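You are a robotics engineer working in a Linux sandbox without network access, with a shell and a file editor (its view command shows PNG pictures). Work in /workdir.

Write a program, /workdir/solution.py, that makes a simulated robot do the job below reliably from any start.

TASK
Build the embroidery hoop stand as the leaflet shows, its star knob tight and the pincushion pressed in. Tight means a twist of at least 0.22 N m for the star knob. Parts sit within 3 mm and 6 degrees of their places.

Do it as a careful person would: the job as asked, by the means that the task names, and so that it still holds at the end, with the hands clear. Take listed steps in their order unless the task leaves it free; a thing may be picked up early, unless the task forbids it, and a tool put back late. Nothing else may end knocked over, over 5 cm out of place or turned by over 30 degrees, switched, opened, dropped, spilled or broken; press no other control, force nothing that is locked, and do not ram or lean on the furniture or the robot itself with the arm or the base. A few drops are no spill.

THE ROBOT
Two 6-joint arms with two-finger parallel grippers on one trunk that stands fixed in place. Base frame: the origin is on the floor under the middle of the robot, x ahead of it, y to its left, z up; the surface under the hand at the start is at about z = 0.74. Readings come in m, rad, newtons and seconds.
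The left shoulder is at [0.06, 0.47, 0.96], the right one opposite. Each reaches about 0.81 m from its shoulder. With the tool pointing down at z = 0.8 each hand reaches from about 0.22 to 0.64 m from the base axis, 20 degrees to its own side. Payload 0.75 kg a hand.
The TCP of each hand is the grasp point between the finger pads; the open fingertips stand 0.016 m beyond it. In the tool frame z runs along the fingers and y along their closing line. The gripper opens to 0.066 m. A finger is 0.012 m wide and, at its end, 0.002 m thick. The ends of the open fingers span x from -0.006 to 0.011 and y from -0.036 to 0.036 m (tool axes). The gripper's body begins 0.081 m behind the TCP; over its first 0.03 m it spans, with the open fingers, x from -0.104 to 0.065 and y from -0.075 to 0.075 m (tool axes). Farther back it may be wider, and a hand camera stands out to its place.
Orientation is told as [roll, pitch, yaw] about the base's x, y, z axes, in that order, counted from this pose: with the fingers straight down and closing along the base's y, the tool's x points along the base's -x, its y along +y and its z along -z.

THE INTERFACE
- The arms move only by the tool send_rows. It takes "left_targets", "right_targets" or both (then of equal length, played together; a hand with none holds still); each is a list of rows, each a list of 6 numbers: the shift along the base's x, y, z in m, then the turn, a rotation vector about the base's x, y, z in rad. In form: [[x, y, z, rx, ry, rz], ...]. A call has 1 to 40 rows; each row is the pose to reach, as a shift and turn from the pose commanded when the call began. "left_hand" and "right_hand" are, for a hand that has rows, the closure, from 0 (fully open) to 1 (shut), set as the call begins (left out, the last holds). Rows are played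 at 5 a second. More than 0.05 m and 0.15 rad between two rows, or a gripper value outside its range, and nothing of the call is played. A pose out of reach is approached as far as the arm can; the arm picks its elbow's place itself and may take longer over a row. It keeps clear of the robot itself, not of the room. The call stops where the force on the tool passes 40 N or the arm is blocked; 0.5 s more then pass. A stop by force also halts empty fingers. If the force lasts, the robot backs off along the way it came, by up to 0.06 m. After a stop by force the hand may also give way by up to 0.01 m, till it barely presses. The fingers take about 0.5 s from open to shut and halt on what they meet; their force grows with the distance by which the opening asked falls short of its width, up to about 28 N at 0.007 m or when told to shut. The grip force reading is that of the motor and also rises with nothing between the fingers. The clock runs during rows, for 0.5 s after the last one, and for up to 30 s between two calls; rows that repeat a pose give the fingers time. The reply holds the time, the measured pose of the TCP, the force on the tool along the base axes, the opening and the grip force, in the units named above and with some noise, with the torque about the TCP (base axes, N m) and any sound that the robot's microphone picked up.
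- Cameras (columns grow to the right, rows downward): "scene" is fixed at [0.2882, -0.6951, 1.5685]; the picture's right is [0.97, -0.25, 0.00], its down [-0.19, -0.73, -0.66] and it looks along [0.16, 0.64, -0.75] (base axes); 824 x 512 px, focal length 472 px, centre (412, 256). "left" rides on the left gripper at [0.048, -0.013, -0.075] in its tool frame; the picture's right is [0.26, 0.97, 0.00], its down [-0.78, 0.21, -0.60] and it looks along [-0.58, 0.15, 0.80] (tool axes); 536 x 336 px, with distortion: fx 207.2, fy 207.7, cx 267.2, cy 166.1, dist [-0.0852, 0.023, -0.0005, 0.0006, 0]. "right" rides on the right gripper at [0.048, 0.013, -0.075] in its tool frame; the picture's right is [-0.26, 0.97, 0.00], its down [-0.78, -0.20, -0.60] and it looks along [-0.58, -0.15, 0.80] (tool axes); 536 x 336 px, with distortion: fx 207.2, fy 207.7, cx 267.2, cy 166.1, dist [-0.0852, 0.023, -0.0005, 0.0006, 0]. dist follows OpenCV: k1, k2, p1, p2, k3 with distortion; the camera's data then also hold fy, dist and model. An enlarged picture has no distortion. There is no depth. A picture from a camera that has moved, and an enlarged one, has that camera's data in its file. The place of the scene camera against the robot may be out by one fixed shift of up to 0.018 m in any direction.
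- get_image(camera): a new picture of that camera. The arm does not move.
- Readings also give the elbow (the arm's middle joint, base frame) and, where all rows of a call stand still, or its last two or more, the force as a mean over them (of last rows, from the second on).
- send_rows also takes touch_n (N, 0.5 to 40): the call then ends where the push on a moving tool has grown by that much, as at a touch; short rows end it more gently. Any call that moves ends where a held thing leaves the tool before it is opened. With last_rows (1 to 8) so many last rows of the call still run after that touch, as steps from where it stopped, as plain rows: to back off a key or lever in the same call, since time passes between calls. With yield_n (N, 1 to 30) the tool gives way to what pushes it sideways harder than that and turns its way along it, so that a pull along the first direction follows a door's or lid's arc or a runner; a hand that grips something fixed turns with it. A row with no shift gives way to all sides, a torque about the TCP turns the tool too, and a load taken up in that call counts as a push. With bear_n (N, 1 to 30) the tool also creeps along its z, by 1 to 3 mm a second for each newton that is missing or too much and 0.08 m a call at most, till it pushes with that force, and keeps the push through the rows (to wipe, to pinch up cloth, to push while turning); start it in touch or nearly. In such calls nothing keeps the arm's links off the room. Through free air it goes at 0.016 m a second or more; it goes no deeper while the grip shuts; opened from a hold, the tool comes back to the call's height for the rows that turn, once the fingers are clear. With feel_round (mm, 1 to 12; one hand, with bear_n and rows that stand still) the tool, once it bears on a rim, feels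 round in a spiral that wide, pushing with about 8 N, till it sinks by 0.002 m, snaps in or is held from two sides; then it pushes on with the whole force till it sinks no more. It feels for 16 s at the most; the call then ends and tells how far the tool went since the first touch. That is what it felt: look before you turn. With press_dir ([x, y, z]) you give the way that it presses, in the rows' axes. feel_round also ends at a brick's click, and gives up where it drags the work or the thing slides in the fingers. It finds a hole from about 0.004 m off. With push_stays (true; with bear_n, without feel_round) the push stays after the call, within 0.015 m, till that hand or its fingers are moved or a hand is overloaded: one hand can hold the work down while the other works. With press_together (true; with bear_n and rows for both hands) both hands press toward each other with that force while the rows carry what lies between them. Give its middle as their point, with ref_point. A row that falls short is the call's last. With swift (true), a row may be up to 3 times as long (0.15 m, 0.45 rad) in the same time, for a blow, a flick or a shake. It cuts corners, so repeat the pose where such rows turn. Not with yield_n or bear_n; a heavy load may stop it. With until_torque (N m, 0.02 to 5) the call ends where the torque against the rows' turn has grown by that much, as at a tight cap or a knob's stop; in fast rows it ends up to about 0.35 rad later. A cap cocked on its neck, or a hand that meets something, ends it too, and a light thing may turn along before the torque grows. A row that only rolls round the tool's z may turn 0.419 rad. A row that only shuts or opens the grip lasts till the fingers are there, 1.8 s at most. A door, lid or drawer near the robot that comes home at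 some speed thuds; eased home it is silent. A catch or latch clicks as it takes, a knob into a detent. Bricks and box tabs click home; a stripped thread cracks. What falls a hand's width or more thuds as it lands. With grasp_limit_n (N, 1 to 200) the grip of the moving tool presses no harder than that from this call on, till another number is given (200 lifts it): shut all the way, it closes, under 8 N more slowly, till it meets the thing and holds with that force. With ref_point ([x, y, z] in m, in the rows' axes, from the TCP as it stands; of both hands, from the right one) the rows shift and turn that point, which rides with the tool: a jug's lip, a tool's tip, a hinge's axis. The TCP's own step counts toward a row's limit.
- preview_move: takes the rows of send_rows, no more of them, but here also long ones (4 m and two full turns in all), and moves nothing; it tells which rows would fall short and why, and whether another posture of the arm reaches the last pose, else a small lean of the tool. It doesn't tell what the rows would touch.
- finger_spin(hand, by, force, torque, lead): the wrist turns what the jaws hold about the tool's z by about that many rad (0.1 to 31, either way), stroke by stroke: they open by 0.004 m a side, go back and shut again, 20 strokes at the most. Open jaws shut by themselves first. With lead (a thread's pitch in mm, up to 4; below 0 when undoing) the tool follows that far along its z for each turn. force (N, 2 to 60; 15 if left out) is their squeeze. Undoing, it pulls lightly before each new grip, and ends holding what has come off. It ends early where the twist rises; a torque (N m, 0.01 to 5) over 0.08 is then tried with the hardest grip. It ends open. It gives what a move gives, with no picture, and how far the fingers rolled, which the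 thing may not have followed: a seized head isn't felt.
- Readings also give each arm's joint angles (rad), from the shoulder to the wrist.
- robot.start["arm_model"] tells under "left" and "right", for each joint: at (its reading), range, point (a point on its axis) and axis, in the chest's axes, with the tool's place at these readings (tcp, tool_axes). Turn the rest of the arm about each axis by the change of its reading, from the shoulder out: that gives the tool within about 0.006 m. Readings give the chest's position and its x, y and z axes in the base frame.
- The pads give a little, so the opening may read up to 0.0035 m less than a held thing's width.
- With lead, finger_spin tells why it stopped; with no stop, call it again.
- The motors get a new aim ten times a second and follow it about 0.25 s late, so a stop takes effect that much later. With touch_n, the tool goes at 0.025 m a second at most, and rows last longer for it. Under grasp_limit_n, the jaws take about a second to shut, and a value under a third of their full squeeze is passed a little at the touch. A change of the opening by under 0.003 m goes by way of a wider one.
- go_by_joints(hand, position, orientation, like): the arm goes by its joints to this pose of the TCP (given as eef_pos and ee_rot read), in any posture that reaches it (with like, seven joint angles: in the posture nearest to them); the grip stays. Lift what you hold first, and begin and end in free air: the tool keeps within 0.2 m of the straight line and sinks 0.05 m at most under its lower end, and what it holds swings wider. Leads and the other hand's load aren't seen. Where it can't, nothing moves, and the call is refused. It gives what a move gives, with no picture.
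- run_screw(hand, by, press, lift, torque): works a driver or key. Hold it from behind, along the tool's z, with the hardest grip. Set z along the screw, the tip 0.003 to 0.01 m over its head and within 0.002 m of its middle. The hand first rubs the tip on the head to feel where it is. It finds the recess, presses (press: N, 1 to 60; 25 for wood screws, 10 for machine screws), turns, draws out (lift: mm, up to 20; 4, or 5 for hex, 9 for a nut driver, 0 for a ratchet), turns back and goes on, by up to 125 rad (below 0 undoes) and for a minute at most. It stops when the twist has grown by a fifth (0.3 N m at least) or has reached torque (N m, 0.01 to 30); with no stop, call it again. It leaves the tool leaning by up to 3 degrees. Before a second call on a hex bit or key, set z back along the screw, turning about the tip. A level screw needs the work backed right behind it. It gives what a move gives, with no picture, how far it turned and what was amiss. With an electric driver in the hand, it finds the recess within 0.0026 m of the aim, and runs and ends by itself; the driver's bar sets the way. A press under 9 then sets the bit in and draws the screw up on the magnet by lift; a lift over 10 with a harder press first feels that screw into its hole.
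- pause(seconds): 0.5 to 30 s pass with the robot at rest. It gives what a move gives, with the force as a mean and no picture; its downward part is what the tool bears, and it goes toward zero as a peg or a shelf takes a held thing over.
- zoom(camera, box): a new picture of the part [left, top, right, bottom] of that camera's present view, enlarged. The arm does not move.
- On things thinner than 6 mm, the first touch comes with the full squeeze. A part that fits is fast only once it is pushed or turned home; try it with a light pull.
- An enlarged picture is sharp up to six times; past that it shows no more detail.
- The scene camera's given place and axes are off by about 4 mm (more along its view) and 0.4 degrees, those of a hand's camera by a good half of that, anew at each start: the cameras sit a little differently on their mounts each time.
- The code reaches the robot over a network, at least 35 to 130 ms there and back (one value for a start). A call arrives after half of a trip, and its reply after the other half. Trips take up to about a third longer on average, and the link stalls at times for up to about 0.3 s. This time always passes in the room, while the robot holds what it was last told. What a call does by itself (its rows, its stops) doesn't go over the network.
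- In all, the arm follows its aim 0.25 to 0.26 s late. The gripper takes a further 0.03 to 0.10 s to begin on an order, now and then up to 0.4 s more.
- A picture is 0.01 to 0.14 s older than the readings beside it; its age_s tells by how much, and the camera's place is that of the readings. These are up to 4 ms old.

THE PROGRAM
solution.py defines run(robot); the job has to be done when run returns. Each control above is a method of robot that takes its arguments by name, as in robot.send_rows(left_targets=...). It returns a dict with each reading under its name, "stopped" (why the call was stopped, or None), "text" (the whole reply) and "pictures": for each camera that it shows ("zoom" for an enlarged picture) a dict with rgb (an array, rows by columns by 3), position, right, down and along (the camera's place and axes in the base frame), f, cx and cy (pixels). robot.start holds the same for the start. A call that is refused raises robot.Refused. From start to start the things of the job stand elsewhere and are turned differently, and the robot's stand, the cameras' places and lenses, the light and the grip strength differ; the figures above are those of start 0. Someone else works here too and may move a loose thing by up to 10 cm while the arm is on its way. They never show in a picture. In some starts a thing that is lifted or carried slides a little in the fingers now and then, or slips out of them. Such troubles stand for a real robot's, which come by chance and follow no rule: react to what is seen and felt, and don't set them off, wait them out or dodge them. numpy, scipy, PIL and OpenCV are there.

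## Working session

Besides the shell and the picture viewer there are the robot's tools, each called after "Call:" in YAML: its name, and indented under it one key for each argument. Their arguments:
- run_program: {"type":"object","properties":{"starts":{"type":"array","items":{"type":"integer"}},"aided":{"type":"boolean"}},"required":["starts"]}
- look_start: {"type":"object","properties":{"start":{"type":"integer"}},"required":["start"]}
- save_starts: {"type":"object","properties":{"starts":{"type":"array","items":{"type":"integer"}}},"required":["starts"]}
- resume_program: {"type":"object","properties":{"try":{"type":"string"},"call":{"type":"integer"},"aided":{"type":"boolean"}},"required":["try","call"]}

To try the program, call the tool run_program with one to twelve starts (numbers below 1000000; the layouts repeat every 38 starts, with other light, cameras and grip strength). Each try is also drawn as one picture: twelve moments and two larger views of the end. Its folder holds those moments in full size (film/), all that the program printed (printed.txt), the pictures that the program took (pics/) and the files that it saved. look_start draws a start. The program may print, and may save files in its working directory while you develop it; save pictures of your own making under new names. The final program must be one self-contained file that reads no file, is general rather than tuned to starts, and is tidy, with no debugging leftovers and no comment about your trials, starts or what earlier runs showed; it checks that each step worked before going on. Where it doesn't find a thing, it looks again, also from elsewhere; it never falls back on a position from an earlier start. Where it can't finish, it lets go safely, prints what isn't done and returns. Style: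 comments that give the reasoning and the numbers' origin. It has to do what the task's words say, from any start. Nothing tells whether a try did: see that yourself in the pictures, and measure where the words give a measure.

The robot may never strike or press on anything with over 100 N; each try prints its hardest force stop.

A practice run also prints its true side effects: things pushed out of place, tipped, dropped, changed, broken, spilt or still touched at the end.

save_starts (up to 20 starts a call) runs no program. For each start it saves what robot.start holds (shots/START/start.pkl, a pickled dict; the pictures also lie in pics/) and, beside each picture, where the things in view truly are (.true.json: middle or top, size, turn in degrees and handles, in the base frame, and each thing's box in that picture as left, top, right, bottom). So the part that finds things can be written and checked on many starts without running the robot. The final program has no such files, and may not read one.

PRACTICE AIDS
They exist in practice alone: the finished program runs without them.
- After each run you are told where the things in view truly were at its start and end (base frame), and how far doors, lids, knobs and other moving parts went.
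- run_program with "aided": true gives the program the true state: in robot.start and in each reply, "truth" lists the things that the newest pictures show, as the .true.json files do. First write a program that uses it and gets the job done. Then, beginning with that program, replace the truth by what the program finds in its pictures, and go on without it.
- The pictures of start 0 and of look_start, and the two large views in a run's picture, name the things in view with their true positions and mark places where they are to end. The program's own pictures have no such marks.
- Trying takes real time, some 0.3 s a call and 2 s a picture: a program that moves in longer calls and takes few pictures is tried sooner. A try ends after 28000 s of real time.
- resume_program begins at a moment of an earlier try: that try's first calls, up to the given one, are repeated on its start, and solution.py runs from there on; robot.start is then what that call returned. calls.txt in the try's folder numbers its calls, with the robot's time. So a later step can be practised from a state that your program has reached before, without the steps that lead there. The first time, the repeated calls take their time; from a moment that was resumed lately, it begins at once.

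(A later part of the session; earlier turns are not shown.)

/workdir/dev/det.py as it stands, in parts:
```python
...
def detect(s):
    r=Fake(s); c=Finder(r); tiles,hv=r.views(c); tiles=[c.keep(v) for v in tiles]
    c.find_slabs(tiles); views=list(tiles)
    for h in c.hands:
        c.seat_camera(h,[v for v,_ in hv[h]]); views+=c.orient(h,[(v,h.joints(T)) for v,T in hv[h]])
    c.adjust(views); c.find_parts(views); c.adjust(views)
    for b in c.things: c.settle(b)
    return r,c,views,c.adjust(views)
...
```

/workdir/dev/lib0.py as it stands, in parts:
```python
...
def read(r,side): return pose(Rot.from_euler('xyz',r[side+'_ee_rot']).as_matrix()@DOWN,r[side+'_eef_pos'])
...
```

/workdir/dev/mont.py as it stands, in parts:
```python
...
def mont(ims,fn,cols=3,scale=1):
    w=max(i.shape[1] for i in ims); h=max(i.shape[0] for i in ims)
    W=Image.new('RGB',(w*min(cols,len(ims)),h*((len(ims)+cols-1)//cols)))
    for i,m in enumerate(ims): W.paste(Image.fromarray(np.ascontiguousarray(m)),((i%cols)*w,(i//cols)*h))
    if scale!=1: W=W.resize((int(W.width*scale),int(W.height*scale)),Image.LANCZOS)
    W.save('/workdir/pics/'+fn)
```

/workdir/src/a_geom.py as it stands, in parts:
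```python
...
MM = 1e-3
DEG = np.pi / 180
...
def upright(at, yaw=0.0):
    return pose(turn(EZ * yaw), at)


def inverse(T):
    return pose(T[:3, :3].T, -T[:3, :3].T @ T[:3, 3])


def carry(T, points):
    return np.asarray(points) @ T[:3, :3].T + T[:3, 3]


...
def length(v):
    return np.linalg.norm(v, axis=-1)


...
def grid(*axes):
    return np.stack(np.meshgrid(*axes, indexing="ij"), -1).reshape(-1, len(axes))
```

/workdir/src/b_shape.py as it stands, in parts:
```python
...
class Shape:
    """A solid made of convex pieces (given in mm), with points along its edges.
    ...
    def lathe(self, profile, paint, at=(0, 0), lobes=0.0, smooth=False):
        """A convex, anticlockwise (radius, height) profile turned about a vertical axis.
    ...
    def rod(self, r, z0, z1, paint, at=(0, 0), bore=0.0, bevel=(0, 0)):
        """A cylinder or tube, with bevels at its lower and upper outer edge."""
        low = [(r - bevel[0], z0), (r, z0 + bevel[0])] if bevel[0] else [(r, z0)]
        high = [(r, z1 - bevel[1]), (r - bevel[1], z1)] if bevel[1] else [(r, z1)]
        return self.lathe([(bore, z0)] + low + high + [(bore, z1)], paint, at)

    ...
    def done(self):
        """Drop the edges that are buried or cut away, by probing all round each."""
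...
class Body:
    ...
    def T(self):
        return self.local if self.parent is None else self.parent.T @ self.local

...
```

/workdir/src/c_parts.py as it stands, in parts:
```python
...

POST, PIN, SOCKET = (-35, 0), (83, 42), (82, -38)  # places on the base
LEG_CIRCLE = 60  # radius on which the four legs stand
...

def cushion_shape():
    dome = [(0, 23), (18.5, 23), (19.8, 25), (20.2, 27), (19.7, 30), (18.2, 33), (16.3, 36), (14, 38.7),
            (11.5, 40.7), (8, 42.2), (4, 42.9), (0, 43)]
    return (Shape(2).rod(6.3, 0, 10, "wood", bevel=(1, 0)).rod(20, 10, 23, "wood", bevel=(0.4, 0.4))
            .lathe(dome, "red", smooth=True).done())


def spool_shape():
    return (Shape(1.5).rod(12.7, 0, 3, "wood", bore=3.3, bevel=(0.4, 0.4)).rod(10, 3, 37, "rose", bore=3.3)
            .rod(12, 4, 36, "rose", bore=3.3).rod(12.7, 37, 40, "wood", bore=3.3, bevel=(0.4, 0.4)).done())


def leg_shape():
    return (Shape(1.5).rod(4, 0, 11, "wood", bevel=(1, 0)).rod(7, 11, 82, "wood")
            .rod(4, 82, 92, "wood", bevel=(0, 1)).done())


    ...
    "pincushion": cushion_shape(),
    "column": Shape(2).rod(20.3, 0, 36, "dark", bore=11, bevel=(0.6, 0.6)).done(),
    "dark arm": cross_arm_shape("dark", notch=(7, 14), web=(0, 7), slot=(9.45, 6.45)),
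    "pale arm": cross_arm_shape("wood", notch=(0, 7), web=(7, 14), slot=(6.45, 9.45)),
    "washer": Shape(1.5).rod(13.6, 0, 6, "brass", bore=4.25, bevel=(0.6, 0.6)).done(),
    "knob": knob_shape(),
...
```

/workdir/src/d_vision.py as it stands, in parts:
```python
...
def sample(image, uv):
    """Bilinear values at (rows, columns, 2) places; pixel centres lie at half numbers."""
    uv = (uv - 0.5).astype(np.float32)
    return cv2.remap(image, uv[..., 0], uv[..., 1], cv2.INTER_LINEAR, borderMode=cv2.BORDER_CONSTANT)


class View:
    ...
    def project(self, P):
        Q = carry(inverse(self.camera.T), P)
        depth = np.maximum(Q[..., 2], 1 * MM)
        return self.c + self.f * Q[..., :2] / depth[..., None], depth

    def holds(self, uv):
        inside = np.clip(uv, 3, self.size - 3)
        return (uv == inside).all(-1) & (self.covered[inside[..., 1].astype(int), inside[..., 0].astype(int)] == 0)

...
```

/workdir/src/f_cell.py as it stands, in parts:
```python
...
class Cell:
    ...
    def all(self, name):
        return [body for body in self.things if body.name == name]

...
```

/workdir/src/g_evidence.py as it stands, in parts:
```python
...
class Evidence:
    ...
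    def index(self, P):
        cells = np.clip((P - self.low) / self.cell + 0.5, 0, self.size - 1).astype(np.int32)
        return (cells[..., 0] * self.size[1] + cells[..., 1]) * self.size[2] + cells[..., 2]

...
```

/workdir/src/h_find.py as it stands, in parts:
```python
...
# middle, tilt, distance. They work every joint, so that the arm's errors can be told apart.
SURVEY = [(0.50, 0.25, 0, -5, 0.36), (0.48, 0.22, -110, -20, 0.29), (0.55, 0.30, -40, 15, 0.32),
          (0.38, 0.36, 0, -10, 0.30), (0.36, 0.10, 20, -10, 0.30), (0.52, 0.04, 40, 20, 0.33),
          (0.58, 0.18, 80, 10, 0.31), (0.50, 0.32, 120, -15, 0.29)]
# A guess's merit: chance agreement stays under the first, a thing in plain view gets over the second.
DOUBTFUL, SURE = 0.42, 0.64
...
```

```bash
cd /workdir; cat src/i_plan.py src/j_work.py dev/devlib.py dev/det.py dev/fake.py dev/e7.py dev/e8.py dev/common.py dev/top.py
```

```text
# ---------------------------------------------------------------- choosing hands and grips

class Grip:
    """A way to hold a part: hold is the tool's pose in the part's frame."""

    def __init__(self, at, bearing, width, tilt, cost=0.0):
        """at (mm) is where the fingers pinch and how low their tips go."""
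        R = tool_pose(0, bearing * DEG, tilt * DEG)[:3, :3]
        z, x0, x1, _, _ = FINGER[0]
        lowest = min(R[2] @ (x0, 0, z), R[2] @ (x1, 0, z))
        self.hold = pose(R, (at - np.r_[R[:2] @ ((x0 + x1) / 2, 0, z - 3), lowest]) * MM)
        self.width = width * MM
        self.opening = min(self.width + 20 * MM, OPEN)
        self.cost = cost + (tilt / 25) ** 2  # leaning fingers bear on less of the part


def grips(sites, tilts=range(-80, 81, 10)):
    return [Grip(np.array(at), bearing, width, tilt) for at, bearing, width in sites for tilt in tilts]


def rim_sites(radius, angles, height, width):
    return [(radius * heading(a * DEG) + height * EZ, a + side, width) for a in angles for side in (90, -90)]


ARM_SITES = [((27, 0, 2), 0, 32), ((27, 0, 2), 180, 32)]  # beside the notch, where the arm is whole
GRIPS = {
    "base": grips([((*POST, 45), a, 18 if a % 180 else 12) for a in range(0, 360, 90)]),
    "spool": grips([((0, 0, 18), 0, 25)]),
    "pincushion": grips([((0, 0, 13), 0, 40)]),
    "column": grips([((0, 0, 15), 0, 40.6)]),
    "dark arm": grips(ARM_SITES),
    "pale arm": grips(ARM_SITES),
    "washer": grips([((0, 0, 1.2), 0, 27.2)]),
    "knob": grips([((0, 0, 7), 0, 36)]),
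    "leg": grips([((0, 0, 45), 0, 14)]),
    "inner hoop": grips(rim_sites(72.5, (25, 45, 65), 5, 7), range(-40, 41, 10)),
    "outer hoop": grips(rim_sites(79.8, range(-60, 241, 15), 6, 6.3), range(-40, 41, 10)),
}
# How many turns about its axis leave a part as it was; 24 stands for round.
FOLDS = {"base": 1, "dark arm": 2, "pale arm": 2, "inner hoop": 4, "outer hoop": 1}
REGRIP_COST = 5.0  # as much as leaning the fingers by 55 degrees


def alike(part, T):
    """The poses that cannot be told from T."""
    n = FOLDS.get(part.name, 24)
    return np.array([T @ upright(0, 2 * np.pi * k / n) for k in range(n)])


def nearest_alike(part, T, near):
    step = 2 * np.pi / FOLDS.get(part.name, 1e6)
    M = T[:3, :3].T @ near[:3, :3]
    return T @ upright(0, step * round(np.arctan2(M[1, 0] - M[0, 1], M[0, 0] + M[1, 1]) / step))


def way_out(tools):
    """The direction nearest to upward in which open fingers slide off a part."""
    closing = tools[..., :3, 1]
    return unit(EZ - closing * closing[..., 2:])


class Planner(Finder):

    def rate(self, hand, tools, width, obstacles):
        """The cost of going to each of the tool poses with the jaws this far open, and away again."""
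        cost = hand.strain(tools) + np.where(np.abs(tools[:, 2, 1]) < 0.8, 0, np.inf)
        skin = gripper_skin(round(width / MM))
        for lift in (0, 0.02, 0.05, 0.09):
            live = np.flatnonzero(cost < np.inf)
            if not len(live):
                break
            above = tools[live].copy()
            above[:, :3, 3] += way_out(above) * min(lift, 0.05)
            if lift == 0.02:
                cost[live] += hand.strain(above)
            room = self.clearance(hand.raised(above, max(lift - 0.05, 0)), skin, obstacles)
            cost[live] += np.where(room > 0, 0.5 * np.exp(-np.abs(room) / (4 * MM)), np.inf)
        return cost

    def options(self, part, T, headroom=0.0):
        """For each hand and grip, the cost and the best tool pose with the part at T.

        The tool must also be able to stand headroom straight above that.
        """
        kit = GRIPS[part.name]
        tools = alike(part, T)[None] @ np.array([grip.hold for grip in kit])[:, None]
        flat = tools.reshape(-1, 4, 4)
        above = flat.copy()
        above[:, 2, 3] += headroom
        cost = np.array([self.rate(hand, flat, kit[-1].opening, self.standing(part)) + hand.strain(above)
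                         for hand in self.hands]).reshape(2, len(kit), -1)
        return cost.min(2), tools[np.arange(len(kit)), cost.argmin(2)]

    def best_carry(self, part, source, target):
        """(cost, hand, grip, tool pose to pick, tool pose to put) between two sets of options."""
        kit = GRIPS[part.name]
        cost = source[0] + target[0] + [grip.cost for grip in kit]
        h, g = np.unravel_index(cost.argmin(), cost.shape)
        return cost[h, g], self.hands[h], kit[g], source[1][h, g], target[1][h, g]


# ---------------------------------------------------------------- the work

# Where each part belongs on the base (mm), and the heights above that seat at
# which it meets something that it has to slip over or into.
SEATS = {"spool": (*PIN, 21.5), "pincushion": (*SOCKET, 11.5), "column": (*POST, 21.5), "dark arm": (*POST, 57.5),
         "washer": (*POST, 71.5), "knob": (*POST, 77.5)}
GATES = {"spool": (30,), "pincushion": (10,), "column": (68, 49), "dark arm": (32, 13), "pale arm": (25, 14, 7),
         "washer": (18,), "knob": (12,), "leg": (11,), "inner hoop": (10,), "outer hoop": (14,)}


class Builder(Planner):

    def seat(self, part):
        """The pose in which the part belongs, going by what it rests on."""
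        if part.name in SEATS:
            return self.base.T @ pose(at=np.array(SEATS[part.name]) * MM)
        if part.name == "pale arm":
            dark = self.named["dark arm"]
            return upright((dark.T[:3, 3] + self.seat(dark)[:3, 3]) / 2, yaw_of(dark.T) + np.pi / 2)
        if part.name == "leg":
            arm, side = self.hole_for[part]
            return upright(carry(arm.T, np.array([side * LEG_CIRCLE, 0, 3]) * MM))
        if part.name == "inner hoop":
            tops = np.array([carry(leg.T, EZ * 92 * MM) for leg in self.legs])
            spokes = (tops - tops.mean(0)) @ [1, 1j, 0]
            return upright(tops.mean(0) - EZ * 10 * MM, np.angle((spokes ** 4).sum()) / 4)
        return upright(carry(self.named["inner hoop"].T, EZ * 3 * MM), yaw_of(self.base.T))

    def offset(self, part):
        """The twist from the part's seat to where it is."""
        return twist_between(nearest_alike(part, self.seat(part), part.T), part.T)

    def glance(self, hand, part, first=False):
        """Look at a loose part with the hand that is about to take it."""
        view = self.snap(hand.camera, part.centre + (part.points - part.centre) * (1 + 0.012 / part.shape.radius))
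        doubt = spread(2, 0.5, 3, 0.3) if tilt_of(part.T) < 3 * DEG else spread(2, 4)
        if first:
            search([view], [part], part, doubt * 1.5, self.blockers)
        fit = Fit([view], [part], {hand: hand.uncertainty(), part: doubt}, self.blockers, (2.5, 1.2, 0.6))
        hand.believe()
        #D show(fit, [view], 'glance ' + part.name); log('   glance', part.name, np.array(fit.support(part)), 'drift', hand.drift / spread(1, 1), 'tilt %.1f' % (tilt_of(part.T) / DEG))
        if fit.support(part)[0] < 0.35:
            raise Trouble(f"the {part.name} is not where it was")

    def pick(self, hand, part, grip, tool):
        hold = inverse(part.T) @ tool
        out = way_out(tool)
        if hand.width < OPEN - 2 * MM:
            hand.set_jaws(OPEN)
        clear = (part.points @ out).max() - carry(tool, EZ * 16 * MM) @ out + 12 * MM
        self.travel(hand, hand.raised(shifted(tool, out * clear), 15 * MM))
        self.glance(hand, part, first=True)
        hand.set_jaws(grip.opening)
        hand.line(hand.raised(shifted(part.T @ hold, out * (clear - 5 * MM)), 0))
        self.glance(hand, part)
        hand.line(shifted(part.T @ hold, out * 3 * MM), 6 * MM)
        for _ in range(4):
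            hand.line(part.T @ hold, 3 * MM)
            miss = twist_between(hand.T, part.T @ hold)
            #D log('   at grip', miss / spread(1, 1))
            if length(miss[:2]) < 1.2 * MM and abs(miss[2]) < 0.8 * MM:
                break
        hand.set_jaws(0)
        #D log('   gripped %.1f of %.1f' % (hand.width / MM, grip.width / MM), hand.reply[hand.name + '_gripper_force'])
        if not -4.5 * MM < hand.width - grip.width < 3 * MM:
            raise Trouble(f"the jaws shut to {hand.width / MM:.0f} mm on the {part.name}")
        hand.held = part
        part.attach(hand)
        part.local = shifted(part.local, (inverse(hold) - part.local)[1, 3] * EY)  # the jaws centre it

    def spot(self, hand, points):
        """Bring the other hand's camera to where it sees the points from the side."""
        spotter, middle = self.other(hand), points.mean(0)
        towards = np.arctan2(*(middle - spotter.shoulder)[1::-1])
        tools = [spotter.viewing(middle, towards + aside * DEG, tilt * DEG, distance)
                 for aside in range(-60, 61, 20) for tilt in (23, 38, 51) for distance in (0.2, 0.26, 0.32)]
        if unit(carry(inverse(spotter.T), middle) - spotter.camera.local[:3, 3]) @ SIGHT > 0.9:
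            tools.append(spotter.T)
        tools = np.array(tools)
        eyes = (tools @ spotter.camera.local)[:, :3, 3]
        ways = unit(eyes - middle)
        cost = spotter.strain(tools) + 3 * length(eyes - middle) + ways[:, 2] \
            + (ways @ unit(hand.camera.T[:3, 3] - middle)) ** 2 + 0.3 * (length(eyes - spotter.camera.T[:3, 3]) > MM)
        cost[self.clearance(tools, gripper_skin(66), self.standing()) < 15 * MM] = np.inf
        best, least = None, np.inf
        for i in np.argsort(cost):
            if cost[i] < least and self.arms_apart(spotter, tools[i]) > 20 * MM:
                hidden = hidden_from(eyes[i], points, self.standing() + hand.pieces).mean()
                if cost[i] + 2 * hidden < least:
                    best, least = tools[i], cost[i] + 2 * hidden
        #D log('   spot', least, best is not None and (best @ spotter.camera.local)[:3, 3] - middle)
        if best is None:
            raise Trouble("there is no place to watch from")
        if length(twist_between(best, spotter.T)) > 1e-6:
            if spotter.width < OPEN - 2 * MM:
                spotter.set_jaws(OPEN)
            if min(self.arms_apart(spotter, read) for read in self.route(spotter, best)) < 10 * MM:
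                self.retire(spotter)
            self.fly(spotter, self.route(spotter, best))

    def joint_points(self, part):
        """Points round the lower end of the part and round what it is about to meet."""
        points = part.points[part.shape.points[:, 2] < 25 * MM]
        return np.vstack([points + 10 * MM * EZ, points - self.offset(part)[:3] * [1, 1, 0] - 25 * MM * EZ])

    def watch(self, part, first=False):
        """Find the part against the stand, with both hands' cameras."""
        built = [self.base] + [body for body in self.things if self.base in body.chain()[1:]]
        close = self.joint_points(part)
        wide = [self.snap(hand.camera, np.vstack([self.base.points, part.points])) for hand in self.hands]
        views = wide + [self.snap(hand.camera, close) for hand in self.hands]
        free = {hand: hand.uncertainty() if first else spread(0.6, 0.15) for hand in self.hands}
        free[self.base] = lying(2, 1)
        if first:
            Fit(wide, built, free, self.blockers, (5, 2.5, 1.2))
        free |= {body: spread(0.3, 0.3, 0.7, 0.2) for body in built[1:]} | {part: spread(1.5, 3)}
        seen = built + [part] * (part not in built)
        fit = Fit(views, seen, free, self.blockers, (2.5, 1.2, 0.6))
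        for hand in self.hands:
            hand.believe()
        #D show(fit, views, 'watch ' + part.name); log('   watch', part.name, 'off', self.offset(part) / spread(1, 1), 'sup', np.array([fit.support(b, view=v)[0] for b in (part, self.base) for v in views]))
        if fit.support(*built)[0] < 0.35:
            raise Trouble("the base is not where it was")
        return self.offset(part)

    def lower(self, hand, height, step=3 * MM, **options):
        """Move the held part to this height straight above its seat."""
        part = hand.held
        goal = shifted(nearest_alike(part, self.seat(part), part.T), height * EZ)
        hand.line(goal @ inverse(part.local), step, **options)
        #D log('   lower %.1f' % (height / MM), self.offset(part) / spread(1, 1), 'F', hand.reply[hand.name + '_wrist_force'], 'w %.1f' % (hand.width / MM), 't', hand.reply['time_s'])
        return self.offset(part)

    def hover(self, hand, height, within):
        """Come down to this height until the readings put the part over its seat."""
        for _ in range(5):
            if self.offset(hand.held)[2] < height + 2 * MM:
                self.lower(hand, height + 3 * MM, free=False)
            if length(self.lower(hand, height)[:2]) < within:
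                break
            within *= 1.2

    def insert(self, hand, part, tool):
        gates = np.array(GATES[part.name]) * MM
        self.travel(hand, hand.raised(tool, gates[0] + 15 * MM))
        self.spot(hand, self.joint_points(part))
        self.watch(part, first=True)
        self.lower(hand, gates[0] + 6 * MM, 5 * MM)
        for gate in gates[len(gates) > 1:]:
            for attempt in range(6):
                self.hover(hand, gate + 1.5 * MM, 0.5 * MM)
                if length(self.watch(part)[:2]) > 0.7 * MM:
                    continue
                self.lower(hand, gate - 5 * MM, 2 * MM, free=False)
                if self.watch(part)[2] < gate - 2.5 * MM:
                    break
            else:
                raise Trouble(f"the {part.name} does not go on")
        self.lower(hand, -2 * MM, free=False)
        self.watch(part)

    def release(self, hand, parent=None):
        part, hand.held = hand.held, None
        part.attach(parent)
        hand.set_jaws(hand.width + 12 * MM)
        hand.rise(part.points[:, 2].max() - carry(hand.T, EZ * 16 * MM)[2] + 15 * MM, step=8 * MM)


import pickle, time, traceback
np.set_printoptions(precision=2, suppress=True, linewidth=200)
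LOG=open('log.txt','a')
def log(*a): print(*a,file=LOG,flush=True)
NSHOW=[0]
def show(fit,views,label):
    ims=[]
    for view in views:
        m=(255*(view.rgb/255.)**.7).astype('uint8')
        for t in fit.traces:
            if t.view is not view: continue
            P,gap,cr=t.match(0.6); uv=view.project(P)[0]; k=max(1,int(1/max(np.median(t.share)*1.5,.1)))
            for (u,v),c in list(zip(uv,cr))[::k]: cv2.circle(m,(int((u-.5)*16),int((v-.5)*16)),10,(0,255,0) if c>.4 else (0,120,255),-1,cv2.LINE_AA,4)
        if view.camera.T[2,1]>0: m=m[::-1,::-1]
        ims.append(cv2.resize(m,(536,332)))
    if len(ims)>2: ims+=[0*ims[0]]*(len(ims)%2); m=np.vstack([np.hstack(ims[i:i+2]) for i in range(0,len(ims),2)])
    else: m=np.hstack(ims)
    NSHOW[0]+=1; cv2.imwrite('v%03d.jpg'%NSHOW[0],m[...,::-1],[cv2.IMWRITE_JPEG_QUALITY,92]); print('v%d'%NSHOW[0],end='',file=LOG)
KIND={'hoop stand base':'base','round column':'column','dark cross arm':'dark arm','pale cross arm':'pale arm','thick washer':'washer','rose cotton spool':'spool','lugged inner hoop':'inner hoop','dark outer hoop':'outer hoop','hoop leg':'leg','star knob':'knob','pincushion':'pincushion','hoop parts board':'board','leg parts board':'board'}
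def true_body(t):
    T=upright([t['centre'][0],t['centre'][1],t['foot_top_z'][0]],t['yaw']*DEG)
    if t['name']=='dark outer hoop': T=T@upright([0,-5.5*MM,0],np.pi)
    return Body(KIND[t['name']],SHAPES[KIND[t['name']]],T)
def dump(*a):
    with open('dump.pkl','ab') as f: pickle.dump(a,f)
from fake import *
def near(b,r): return min([t for t in r.truth if KIND[t['name']]==b.name],key=lambda t:length((b.centre-r.m-t['centre'])[:2]))
def detect(s):
    r=Fake(s); c=Finder(r); tiles,hv=r.views(c); tiles=[c.keep(v) for v in tiles]
    c.find_slabs(tiles); views=list(tiles)
    for h in c.hands:
        c.seat_camera(h,[v for v,_ in hv[h]]); views+=c.orient(h,[(v,h.joints(T)) for v,T in hv[h]])
    c.adjust(views); c.find_parts(views); c.adjust(views)
    for b in c.things: c.settle(b)
    return r,c,views,c.adjust(views)
if __name__=='__main__':
  for s in [int(a) for a in sys.argv[1:] if a!='-v']:
    r,c,views,F=detect(s); r.m=0; r.m=(c.things[0].centre-near(c.things[0],r)['centre'])*[1,1,0]
    A=np.array([b.centre for b in c.things]); B=np.array([near(b,r)['centre'] for b in c.things]); a,b=A@[1,1j,0],B@[1,1j,0]
    rot=(b[0]-b[1])/(a[0]-a[1]); e=(a-a[:2].mean())*rot/abs(rot)-(b-b[:2].mean()); E=np.c_[e.real,e.imag,(A-B)[:,2]*[x.name!='board' for x in c.things]]
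    print('START',s,len(c.things),'views',sum(v.camera is not c.scene for v in views),'scale %.4f'%abs(rot),'; '.join('%s %.2f'%(b.name,b.merit)+' %s tilt %.0f/%d'%((e/MM).round(),tilt_of(b.T)/DEG,near(b,r)['tilt']) for b,e in zip(c.things,E) if b.merit<SURE or length(e)>3*MM or abs(tilt_of(b.T)/DEG-near(b,r)['tilt'])>2))
from common import *
class Fake:
    def __init__(s,start):
        s.d=pickle.load(open(f'/workdir/runs/015_start{start}/d.pkl','rb')); s.start=s.d['start']
        tr={}
        for ts in [s.d['truth0']]+[x['truth'] or [] for x in s.d['pics']]:
            for t in ts:
                if t['name'] in KIND: tr[t['name'],round(t['centre'][1]/.03) if t['name']=='hoop leg' else 0]=t
        s.truth=list(tr.values())
    def views(s,c):
        tiles=[View(x['pic'],c.scene) for x in s.d['pics'] if x['tag']=='tile']
        hv={h:[(View(x['pic'],h.camera),camera_pose(x['pic'])@inverse(h.told_mount)) for x in s.d['pics'] if x['cam']==h.name] for h in c.hands}
        for h,r in zip(c.hands,s.d['pics'][0]['reads']): h.place_at(r)
        return tiles,hv
def setup(robot):
    c=Builder(robot)
    area=grid(np.linspace(.25,.72,8),np.linspace(-.55,.55,14),[.76])
    for h in c.hands: c.unblock_scene(h,area)
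    c.things=[true_body(t) for t in robot.get_image(camera='scene')['truth'] if t['name'] in KIND]
    c.named={b.name:b for b in c.things}; c.base=c.named['base']; c.legs=[b for b in c.things if b.name=='leg']; c.hole_for={}
    for h in c.hands: c.survey(h); c.retire(h)
    return c
def run(robot):
    c=setup(robot)
    for name in ('column','spool','pincushion','dark arm','pale arm','washer'):
        part=c.named[name]; t=time.time()
        cost,hand,grip,a,b=c.best_carry(part,c.options(part,part.T),c.options(part,c.seat(part),GATES[name][0]*MM+.01))
        log('==',name,cost,hand.name,'tilt',tilt_of(grip.hold@pose(DOWN))/DEG,hand.joints(a),hand.joints(b),time.time()-t,time.strftime('%T'))
        try:
            c.pick(hand,part,grip,a); hand.rise(.04,step=.008); c.insert(hand,part,b); c.release(hand,c.base); c.watch(part)
        except Trouble as e:
            log('TROUBLE',e); break
def run(robot):
    c=Finder(robot); out=dict(start=robot.start,pics=[]); zoom=robot.zoom
    class R:
        def __getattr__(s,k): return getattr(robot,k)
        def zoom(s,**k):
            r=zoom(**k); out['pics'].append(dict(cam=k['camera'],pic=r['pictures']['zoom'],truth=r.get('truth'),tag=tag,reads=[h.read for h in c.hands])); return r
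    c.robot=R()
    for h in c.hands: c.unblock_scene(h,AREA)
    out['truth0']=tr=robot.get_image(camera='scene')['truth']
    tag='tile'; log(len(c.tiles()),'tiles',time.strftime('%T'))
    for t in tr:
        if t['name'] in ('dark outer hoop','hoop stand base') or t['name']=='star knob' and t['tilt']>5:
            tag=t['name']; c.snap(c.scene,true_body(t).points)
    tag='survey'
    for h in c.hands:
        side=np.sign(h.shoulder[1])
        for x, y, bearing, tilt, distance in SURVEY:
            c.travel(h, h.viewing(np.array([x, side * y, TABLE_Z]), -side * bearing * DEG, tilt * DEG, distance)); c.snap(h.camera)
        c.retire(h)
    log(h.reply['time_s'],time.strftime('%T'))
    pickle.dump(out,open('d.pkl','wb'))
import pickle,sys,time,inspect,glob,os
for f in sorted(glob.glob('/workdir/src/*.py')): exec(compile(open(f).read().replace('#D ',''),f,'exec'))
from mont import mont; from draw import draw
np.set_printoptions(precision=2,suppress=True,linewidth=200)
KIND={'hoop stand base':'base','round column':'column','dark cross arm':'dark arm','pale cross arm':'pale arm','thick washer':'washer','rose cotton spool':'spool','lugged inner hoop':'inner hoop','dark outer hoop':'outer hoop','hoop leg':'leg','star knob':'knob','pincushion':'pincushion','hoop parts board':'board','leg parts board':'board'}
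def true_body(t):
    T=upright([t['centre'][0],t['centre'][1],t['foot_top_z'][0]],t['yaw']*DEG)
    if t['name']=='dark outer hoop': T=T@upright([0,-5.5*MM,0],np.pi)
    return Body(KIND[t['name']],SHAPES[KIND[t['name']]],T)
def log(*a):
    if '-v' in sys.argv: print(*a)
def show(*a): pass
def dump(*a): pass
from common import *
import json
def truth(s):
    d={}
    out=[]
    for cam in ('scene','left','right'):
        for t in json.load(open(f'/workdir/shots/{s}/pics/000_{cam}.true.json'))['things']:
            k=(t['name'],tuple(t['centre']))
            if k not in d: d[k]=t; out.append(t)
    return out
if __name__=='__main__':
  ims=[]
  for s in range(20):
    m=np.full((250,400,3),255,'uint8'); k=350
    px=lambda P:np.c_[200-np.array(P)[...,1].ravel()*k, 250-(np.array(P)[...,0].ravel()-.15)*k].astype(np.int32)
    for y in (.47,-.47):
        cv2.circle(m,tuple(int(v) for v in px([.06,y])[0]),int(.59*k),(150,150,255),1,cv2.LINE_AA)
    tr=truth(s)
    for t in sorted(tr,key=lambda t:-t['size'][0]):
        T=upright(t['centre'],t['yaw']*DEG); a,b=np.array(t['size'][:2])/2
        kind=KIND.get(t['name'],'other')
        col={'board':(0,160,0),'base':(200,130,0),'dark arm':(80,40,0),'pale arm':(220,180,90),'column':(90,50,20),'washer':(200,200,0),'spool':(255,100,180),'knob':(0,0,0),'pincushion':(255,0,0),'leg':(200,130,0),'inner hoop':(220,180,90),'outer hoop':(80,40,0)}.get(kind,(120,120,120))
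        if kind in('board','base','dark arm','pale arm','other'): cv2.polylines(m,[px(carry(T,[[a,b,0],[-a,b,0],[-a,-b,0],[a,-b,0]]))],True,col,1,cv2.LINE_AA)
        else: cv2.circle(m,tuple(int(v) for v in px(t['centre'])[0]),int(a*k),col,1 if 'hoop' in kind else -1,cv2.LINE_AA)
        if kind=='base':
            for p,c in ((POST,(0,0,255)),(PIN,(255,100,180)),(SOCKET,(255,0,0))): cv2.drawMarker(m,tuple(int(v) for v in px(carry(T,np.r_[p,0]*MM))[0]),c,0,7)
            P=carry(T,np.r_[POST,0]*MM); print(s,'post',P[:2],'yaw',t['yaw'],'dL %.2f dR %.2f'%(length(P[:2]-[.06,.47]),length(P[:2]-[.06,-.47])),len(tr))
        if t['tilt']>3: cv2.putText(m,str(t['tilt']),tuple(int(v) for v in px(t['centre'])[0]+[6,0]),0,.35,(0,0,255),1,cv2.LINE_AA)
    cv2.putText(m,str(s),(5,18),0,.6,(0,0,0),1,cv2.LINE_AA); m[0]=m[:,0]=0; ims.append(m)
  mont(ims,'a.png',4)
```

```bash
cd /workdir/dev; python top.py; ls; ls ../runs | tail -20; cat mont.py draw.py
```

```text
0 post [0.52 0.06] yaw -89.0 dL 0.62 dR 0.71 16
1 post [ 0.49 -0.03] yaw -89.0 dL 0.66 dR 0.62 16
2 post [ 0.59 -0.04] yaw -123.0 dL 0.74 dR 0.68 16
3 post [0.52 0.04] yaw -90.0 dL 0.63 dR 0.69 16
4 post [ 0.55 -0.07] yaw 174.0 dL 0.73 dR 0.64 16
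5 post [0.52 0.02] yaw -97.0 dL 0.64 dR 0.67 16
6 post [0.51 0.07] yaw -90.0 dL 0.60 dR 0.70 16
7 post [0.51 0.07] yaw -90.0 dL 0.60 dR 0.70 16
8 post [0.44 0.09] yaw 94.0 dL 0.54 dR 0.68 16
9 post [ 0.56 -0.04] yaw 162.0 dL 0.72 dR 0.66 16
10 post [0.5 0. ] yaw 7.0 dL 0.64 dR 0.65 16
11 post [0.6  0.16] yaw -89.0 dL 0.62 dR 0.83 16
12 post [0.45 0.04] yaw 6.0 dL 0.58 dR 0.64 16
13 post [0.49 0.05] yaw -22.0 dL 0.60 dR 0.67 16
14 post [0.58 0.01] yaw -171.0 dL 0.69 dR 0.71 16
15 post [0.51 0.06] yaw -88.0 dL 0.61 dR 0.70 16
16 post [0.5  0.01] yaw -95.0 dL 0.64 dR 0.66 15
17 post [0.48 0.04] yaw -103.0 dL 0.60 dR 0.66 16
18 post [ 0.45 -0.01] yaw 3.0 dL 0.62 dR 0.60 16
19 post [0.47 0.02] yaw -8.0 dL 0.61 dR 0.64 16
build.sh
cal1.py
cal2.pkl
cal2.py
cal3.py
cal4.py
cal5.py
cal6.py
cal7.py
col.pkl
common.py
det.py
devlib.py
draw.py
e1.py
e2.py
e3.py
e4.py
e5.py
e6.py
e7.py
e8.py
fake.py
lib0.py
models.py
mont.py
plot.py
t.py
t2.py
top.py
008_start16
009_start16
010_start16
010_start2
011_start16
012_start13
013_start18
014_start18
015_start0
015_start1
015_start10
015_start11
015_start12
015_start14
015_start17
015_start3
015_start5
015_start6
015_start7
015_start9
import numpy as np
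from PIL import Image
def mont(ims,fn,cols=3,scale=1):
    w=max(i.shape[1] for i in ims); h=max(i.shape[0] for i in ims)
    W=Image.new('RGB',(w*min(cols,len(ims)),h*((len(ims)+cols-1)//cols)))
    for i,m in enumerate(ims): W.paste(Image.fromarray(np.ascontiguousarray(m)),((i%cols)*w,(i//cols)*h))
    if scale!=1: W=W.resize((int(W.width*scale),int(W.height*scale)),Image.LANCZOS)
    W.save('/workdir/pics/'+fn)
import numpy as np, cv2
def draw(view,traces,k=1,crop=False,size=None):
    m=cv2.resize(view.rgb,None,fx=k,fy=k,interpolation=cv2.INTER_CUBIC); m=(255*(m/255.)**.7).astype('uint8'); al=[]
    for t in traces:
        if t.view is not view: continue
        P,gap,cr=t.match(0.6); uv=view.project(P)[0]; al.append(uv*k)
        for (u,v),c in zip(uv,cr): cv2.circle(m,(int((u*k-.5)*16),int((v*k-.5)*16)),14,(0,255,0) if c>.4 else (0,120,255),-1,cv2.LINE_AA,4)
    if crop and al:
        al=np.vstack(al); c=(al.min(0)+al.max(0))/2; h=(al.max(0)-al.min(0)).max()/2*1.15+10
        m=cv2.getRectSubPix(m,(int(2*h),int(2*h)),tuple(c))
        if size: m=cv2.resize(m,(size,size),interpolation=cv2.INTER_AREA)
    if view.camera.T[2,1]>0: m=m[::-1,::-1]
    return m
```

View /workdir/start0/pics/000_scene.png

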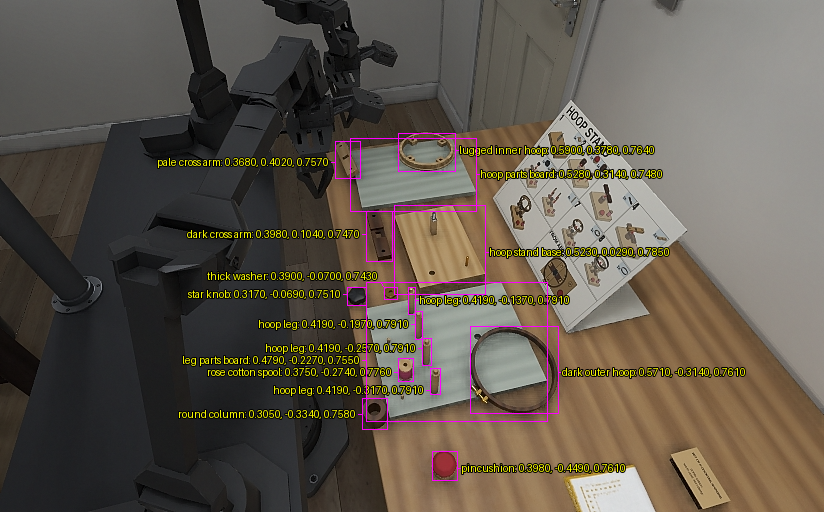

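View /workdir/pics/a.png

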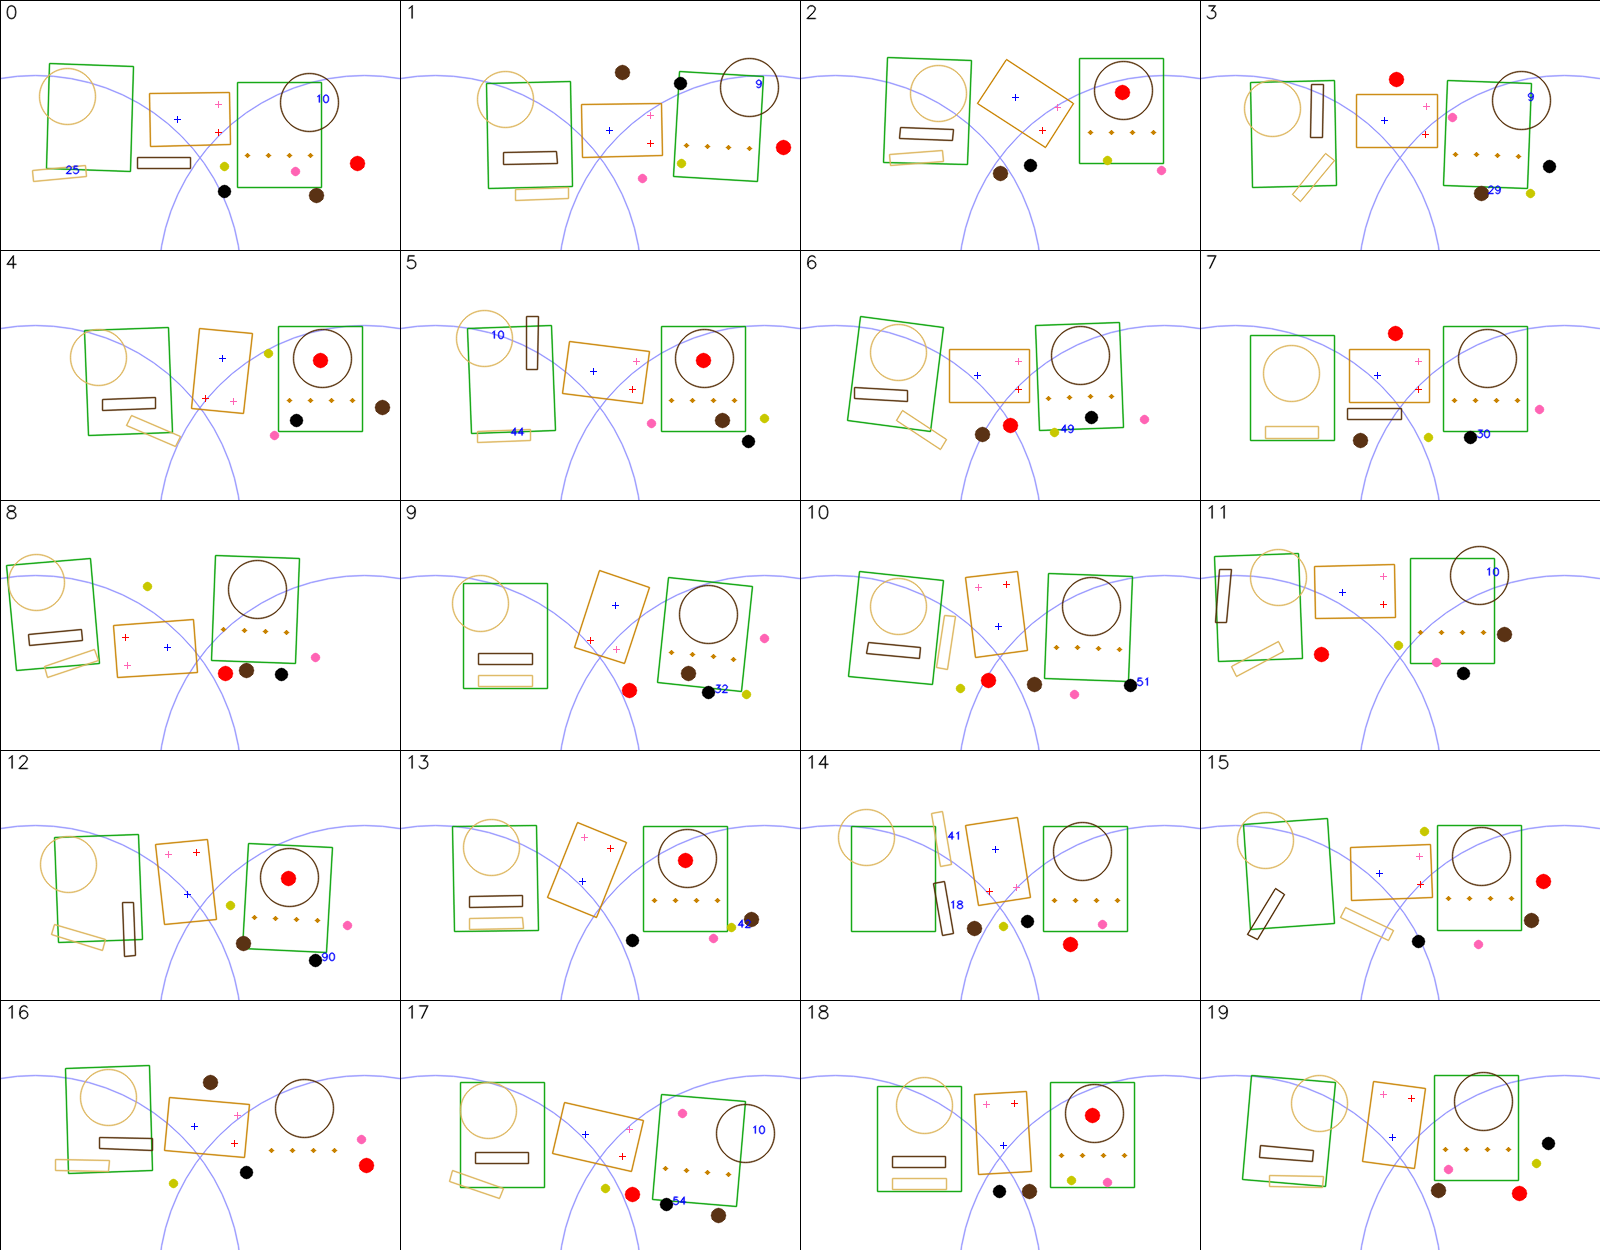

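```bash
cd /workdir; python - <<'E'
import re
p='src/c_parts.py'; s=open(p).read()
s=s.replace('(-35, 0), (83, 42), (82, -38)','(-35, 0), (82, 42), (82, -38)')
a=s.index('def cushion_shape'); b=s.index('def leg_shape')
s=s[:a]+'''def cushion_shape():
    dome = [(19.9 * np.cos(a), 28.4 + 15.3 * np.sin(a)) for a in np.arange(-12, 90, 10) * DEG]
    return (Shape(2).rod(6.3, 0, 12.4, "wood", bevel=(1, 0)).rod(19.6, 12.4, 25.3, "wood")
            .lathe([(0, dome[0][1]), *dome, (0, 43.7)], "red", smooth=True).done())


def spool_shape():
    return (Shape(1.5).rod(13, 0, 3.1, "wood", bore=3.5).rod(10, 3.1, 36.9, "rose", bore=3.5)
            .rod(12.4, 5.2, 34.8, "rose", bore=3.5).rod(13, 36.9, 40, "wood", bore=3.5).done())


'''+s[b:]
s=s.replace('rod(20.3, 0, 36, "dark", bore=11, bevel=(0.6, 0.6))','rod(20.8, 0, 36, "dark", bore=11.1)').replace('bore=4.25, bevel=(0.6, 0.6))','bore=4.25)')
open(p,'w').write(s)
p='src/h_find.py'; s=open(p).read()
a=s.index('SURVEY = ['); b=s.index("# A guess's merit")
s=s[:a]+'''SURVEY = [(0.39, 0.27, -25, -30, 0.32), (0.49, 0.06, -85, -15, 0.28), (0.36, 0.12, -15, 15, 0.30),
          (0.32, 0.17, 10, 10, 0.31), (0.31, 0.21, 45, 15, 0.34), (0.52, 0.04, 40, 20, 0.33),
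          (0.45, 0.42, 100, 0, 0.31), (0.48, 0.48, 100, 5, 0.30)]
'''+s[b:]
open(p,'w').write(s)
E
cd dev; cat > t.py <<'E'
from det import *
ims=[]
for s in (1,10,7):
    r,c,views,F=detect(s)
    legs=c.all('leg'); b=min(c.all('board'),key=lambda b:length(b.centre-legs[0].centre))
    if carry(inverse(b.T),legs[0].centre)[1]>0: b.local=b.T@upright(0,np.pi)
    print(s,[(carry(inverse(b.T),l.T[:3,3])/MM).round(1) for l in legs])
    P=carry(b.T,grid(np.arange(-40,-210,-.5),np.arange(-130,130,.5),[16])[:,[1,0,2]]*MM).reshape(340,520,3)
    sc=[v.holds(v.project(P[::10,::10])[0]).mean()*v.f/length(v.eye-P[170,260]) for v in views]
    for i in np.argsort(sc)[::-1][:3]:
        m=sample(views[i].rgb,views[i].project(P)[0]).copy()
        for x in range(-120,121,20):
            for y in range(-200,-40,20): m[(-40-y)*2,(x+130)*2]=(255,0,0)
        ims.append(m)
mont(ims,'a.png',3)
E
OMP_NUM_THREADS=1 python t.py
```

```text
1 [array([ 30.2, -60.2,   5. ]), array([ 90.2, -60.2,   5. ]), array([-30. , -60.2,   5. ]), array([-90. , -60.2,   4.9])]
10 [array([ 90. , -60.4,   5.1]), array([ 30.1, -60.4,   5. ]), array([-30. , -60.4,   5. ]), array([-90. , -60.4,   4.9])]
7 [array([ 30.2, -60.4,   5. ]), array([ 90.4, -60.4,   5.1]), array([-29.9, -60.4,   5. ]), array([-89.9, -60.4,   4.9])]
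```

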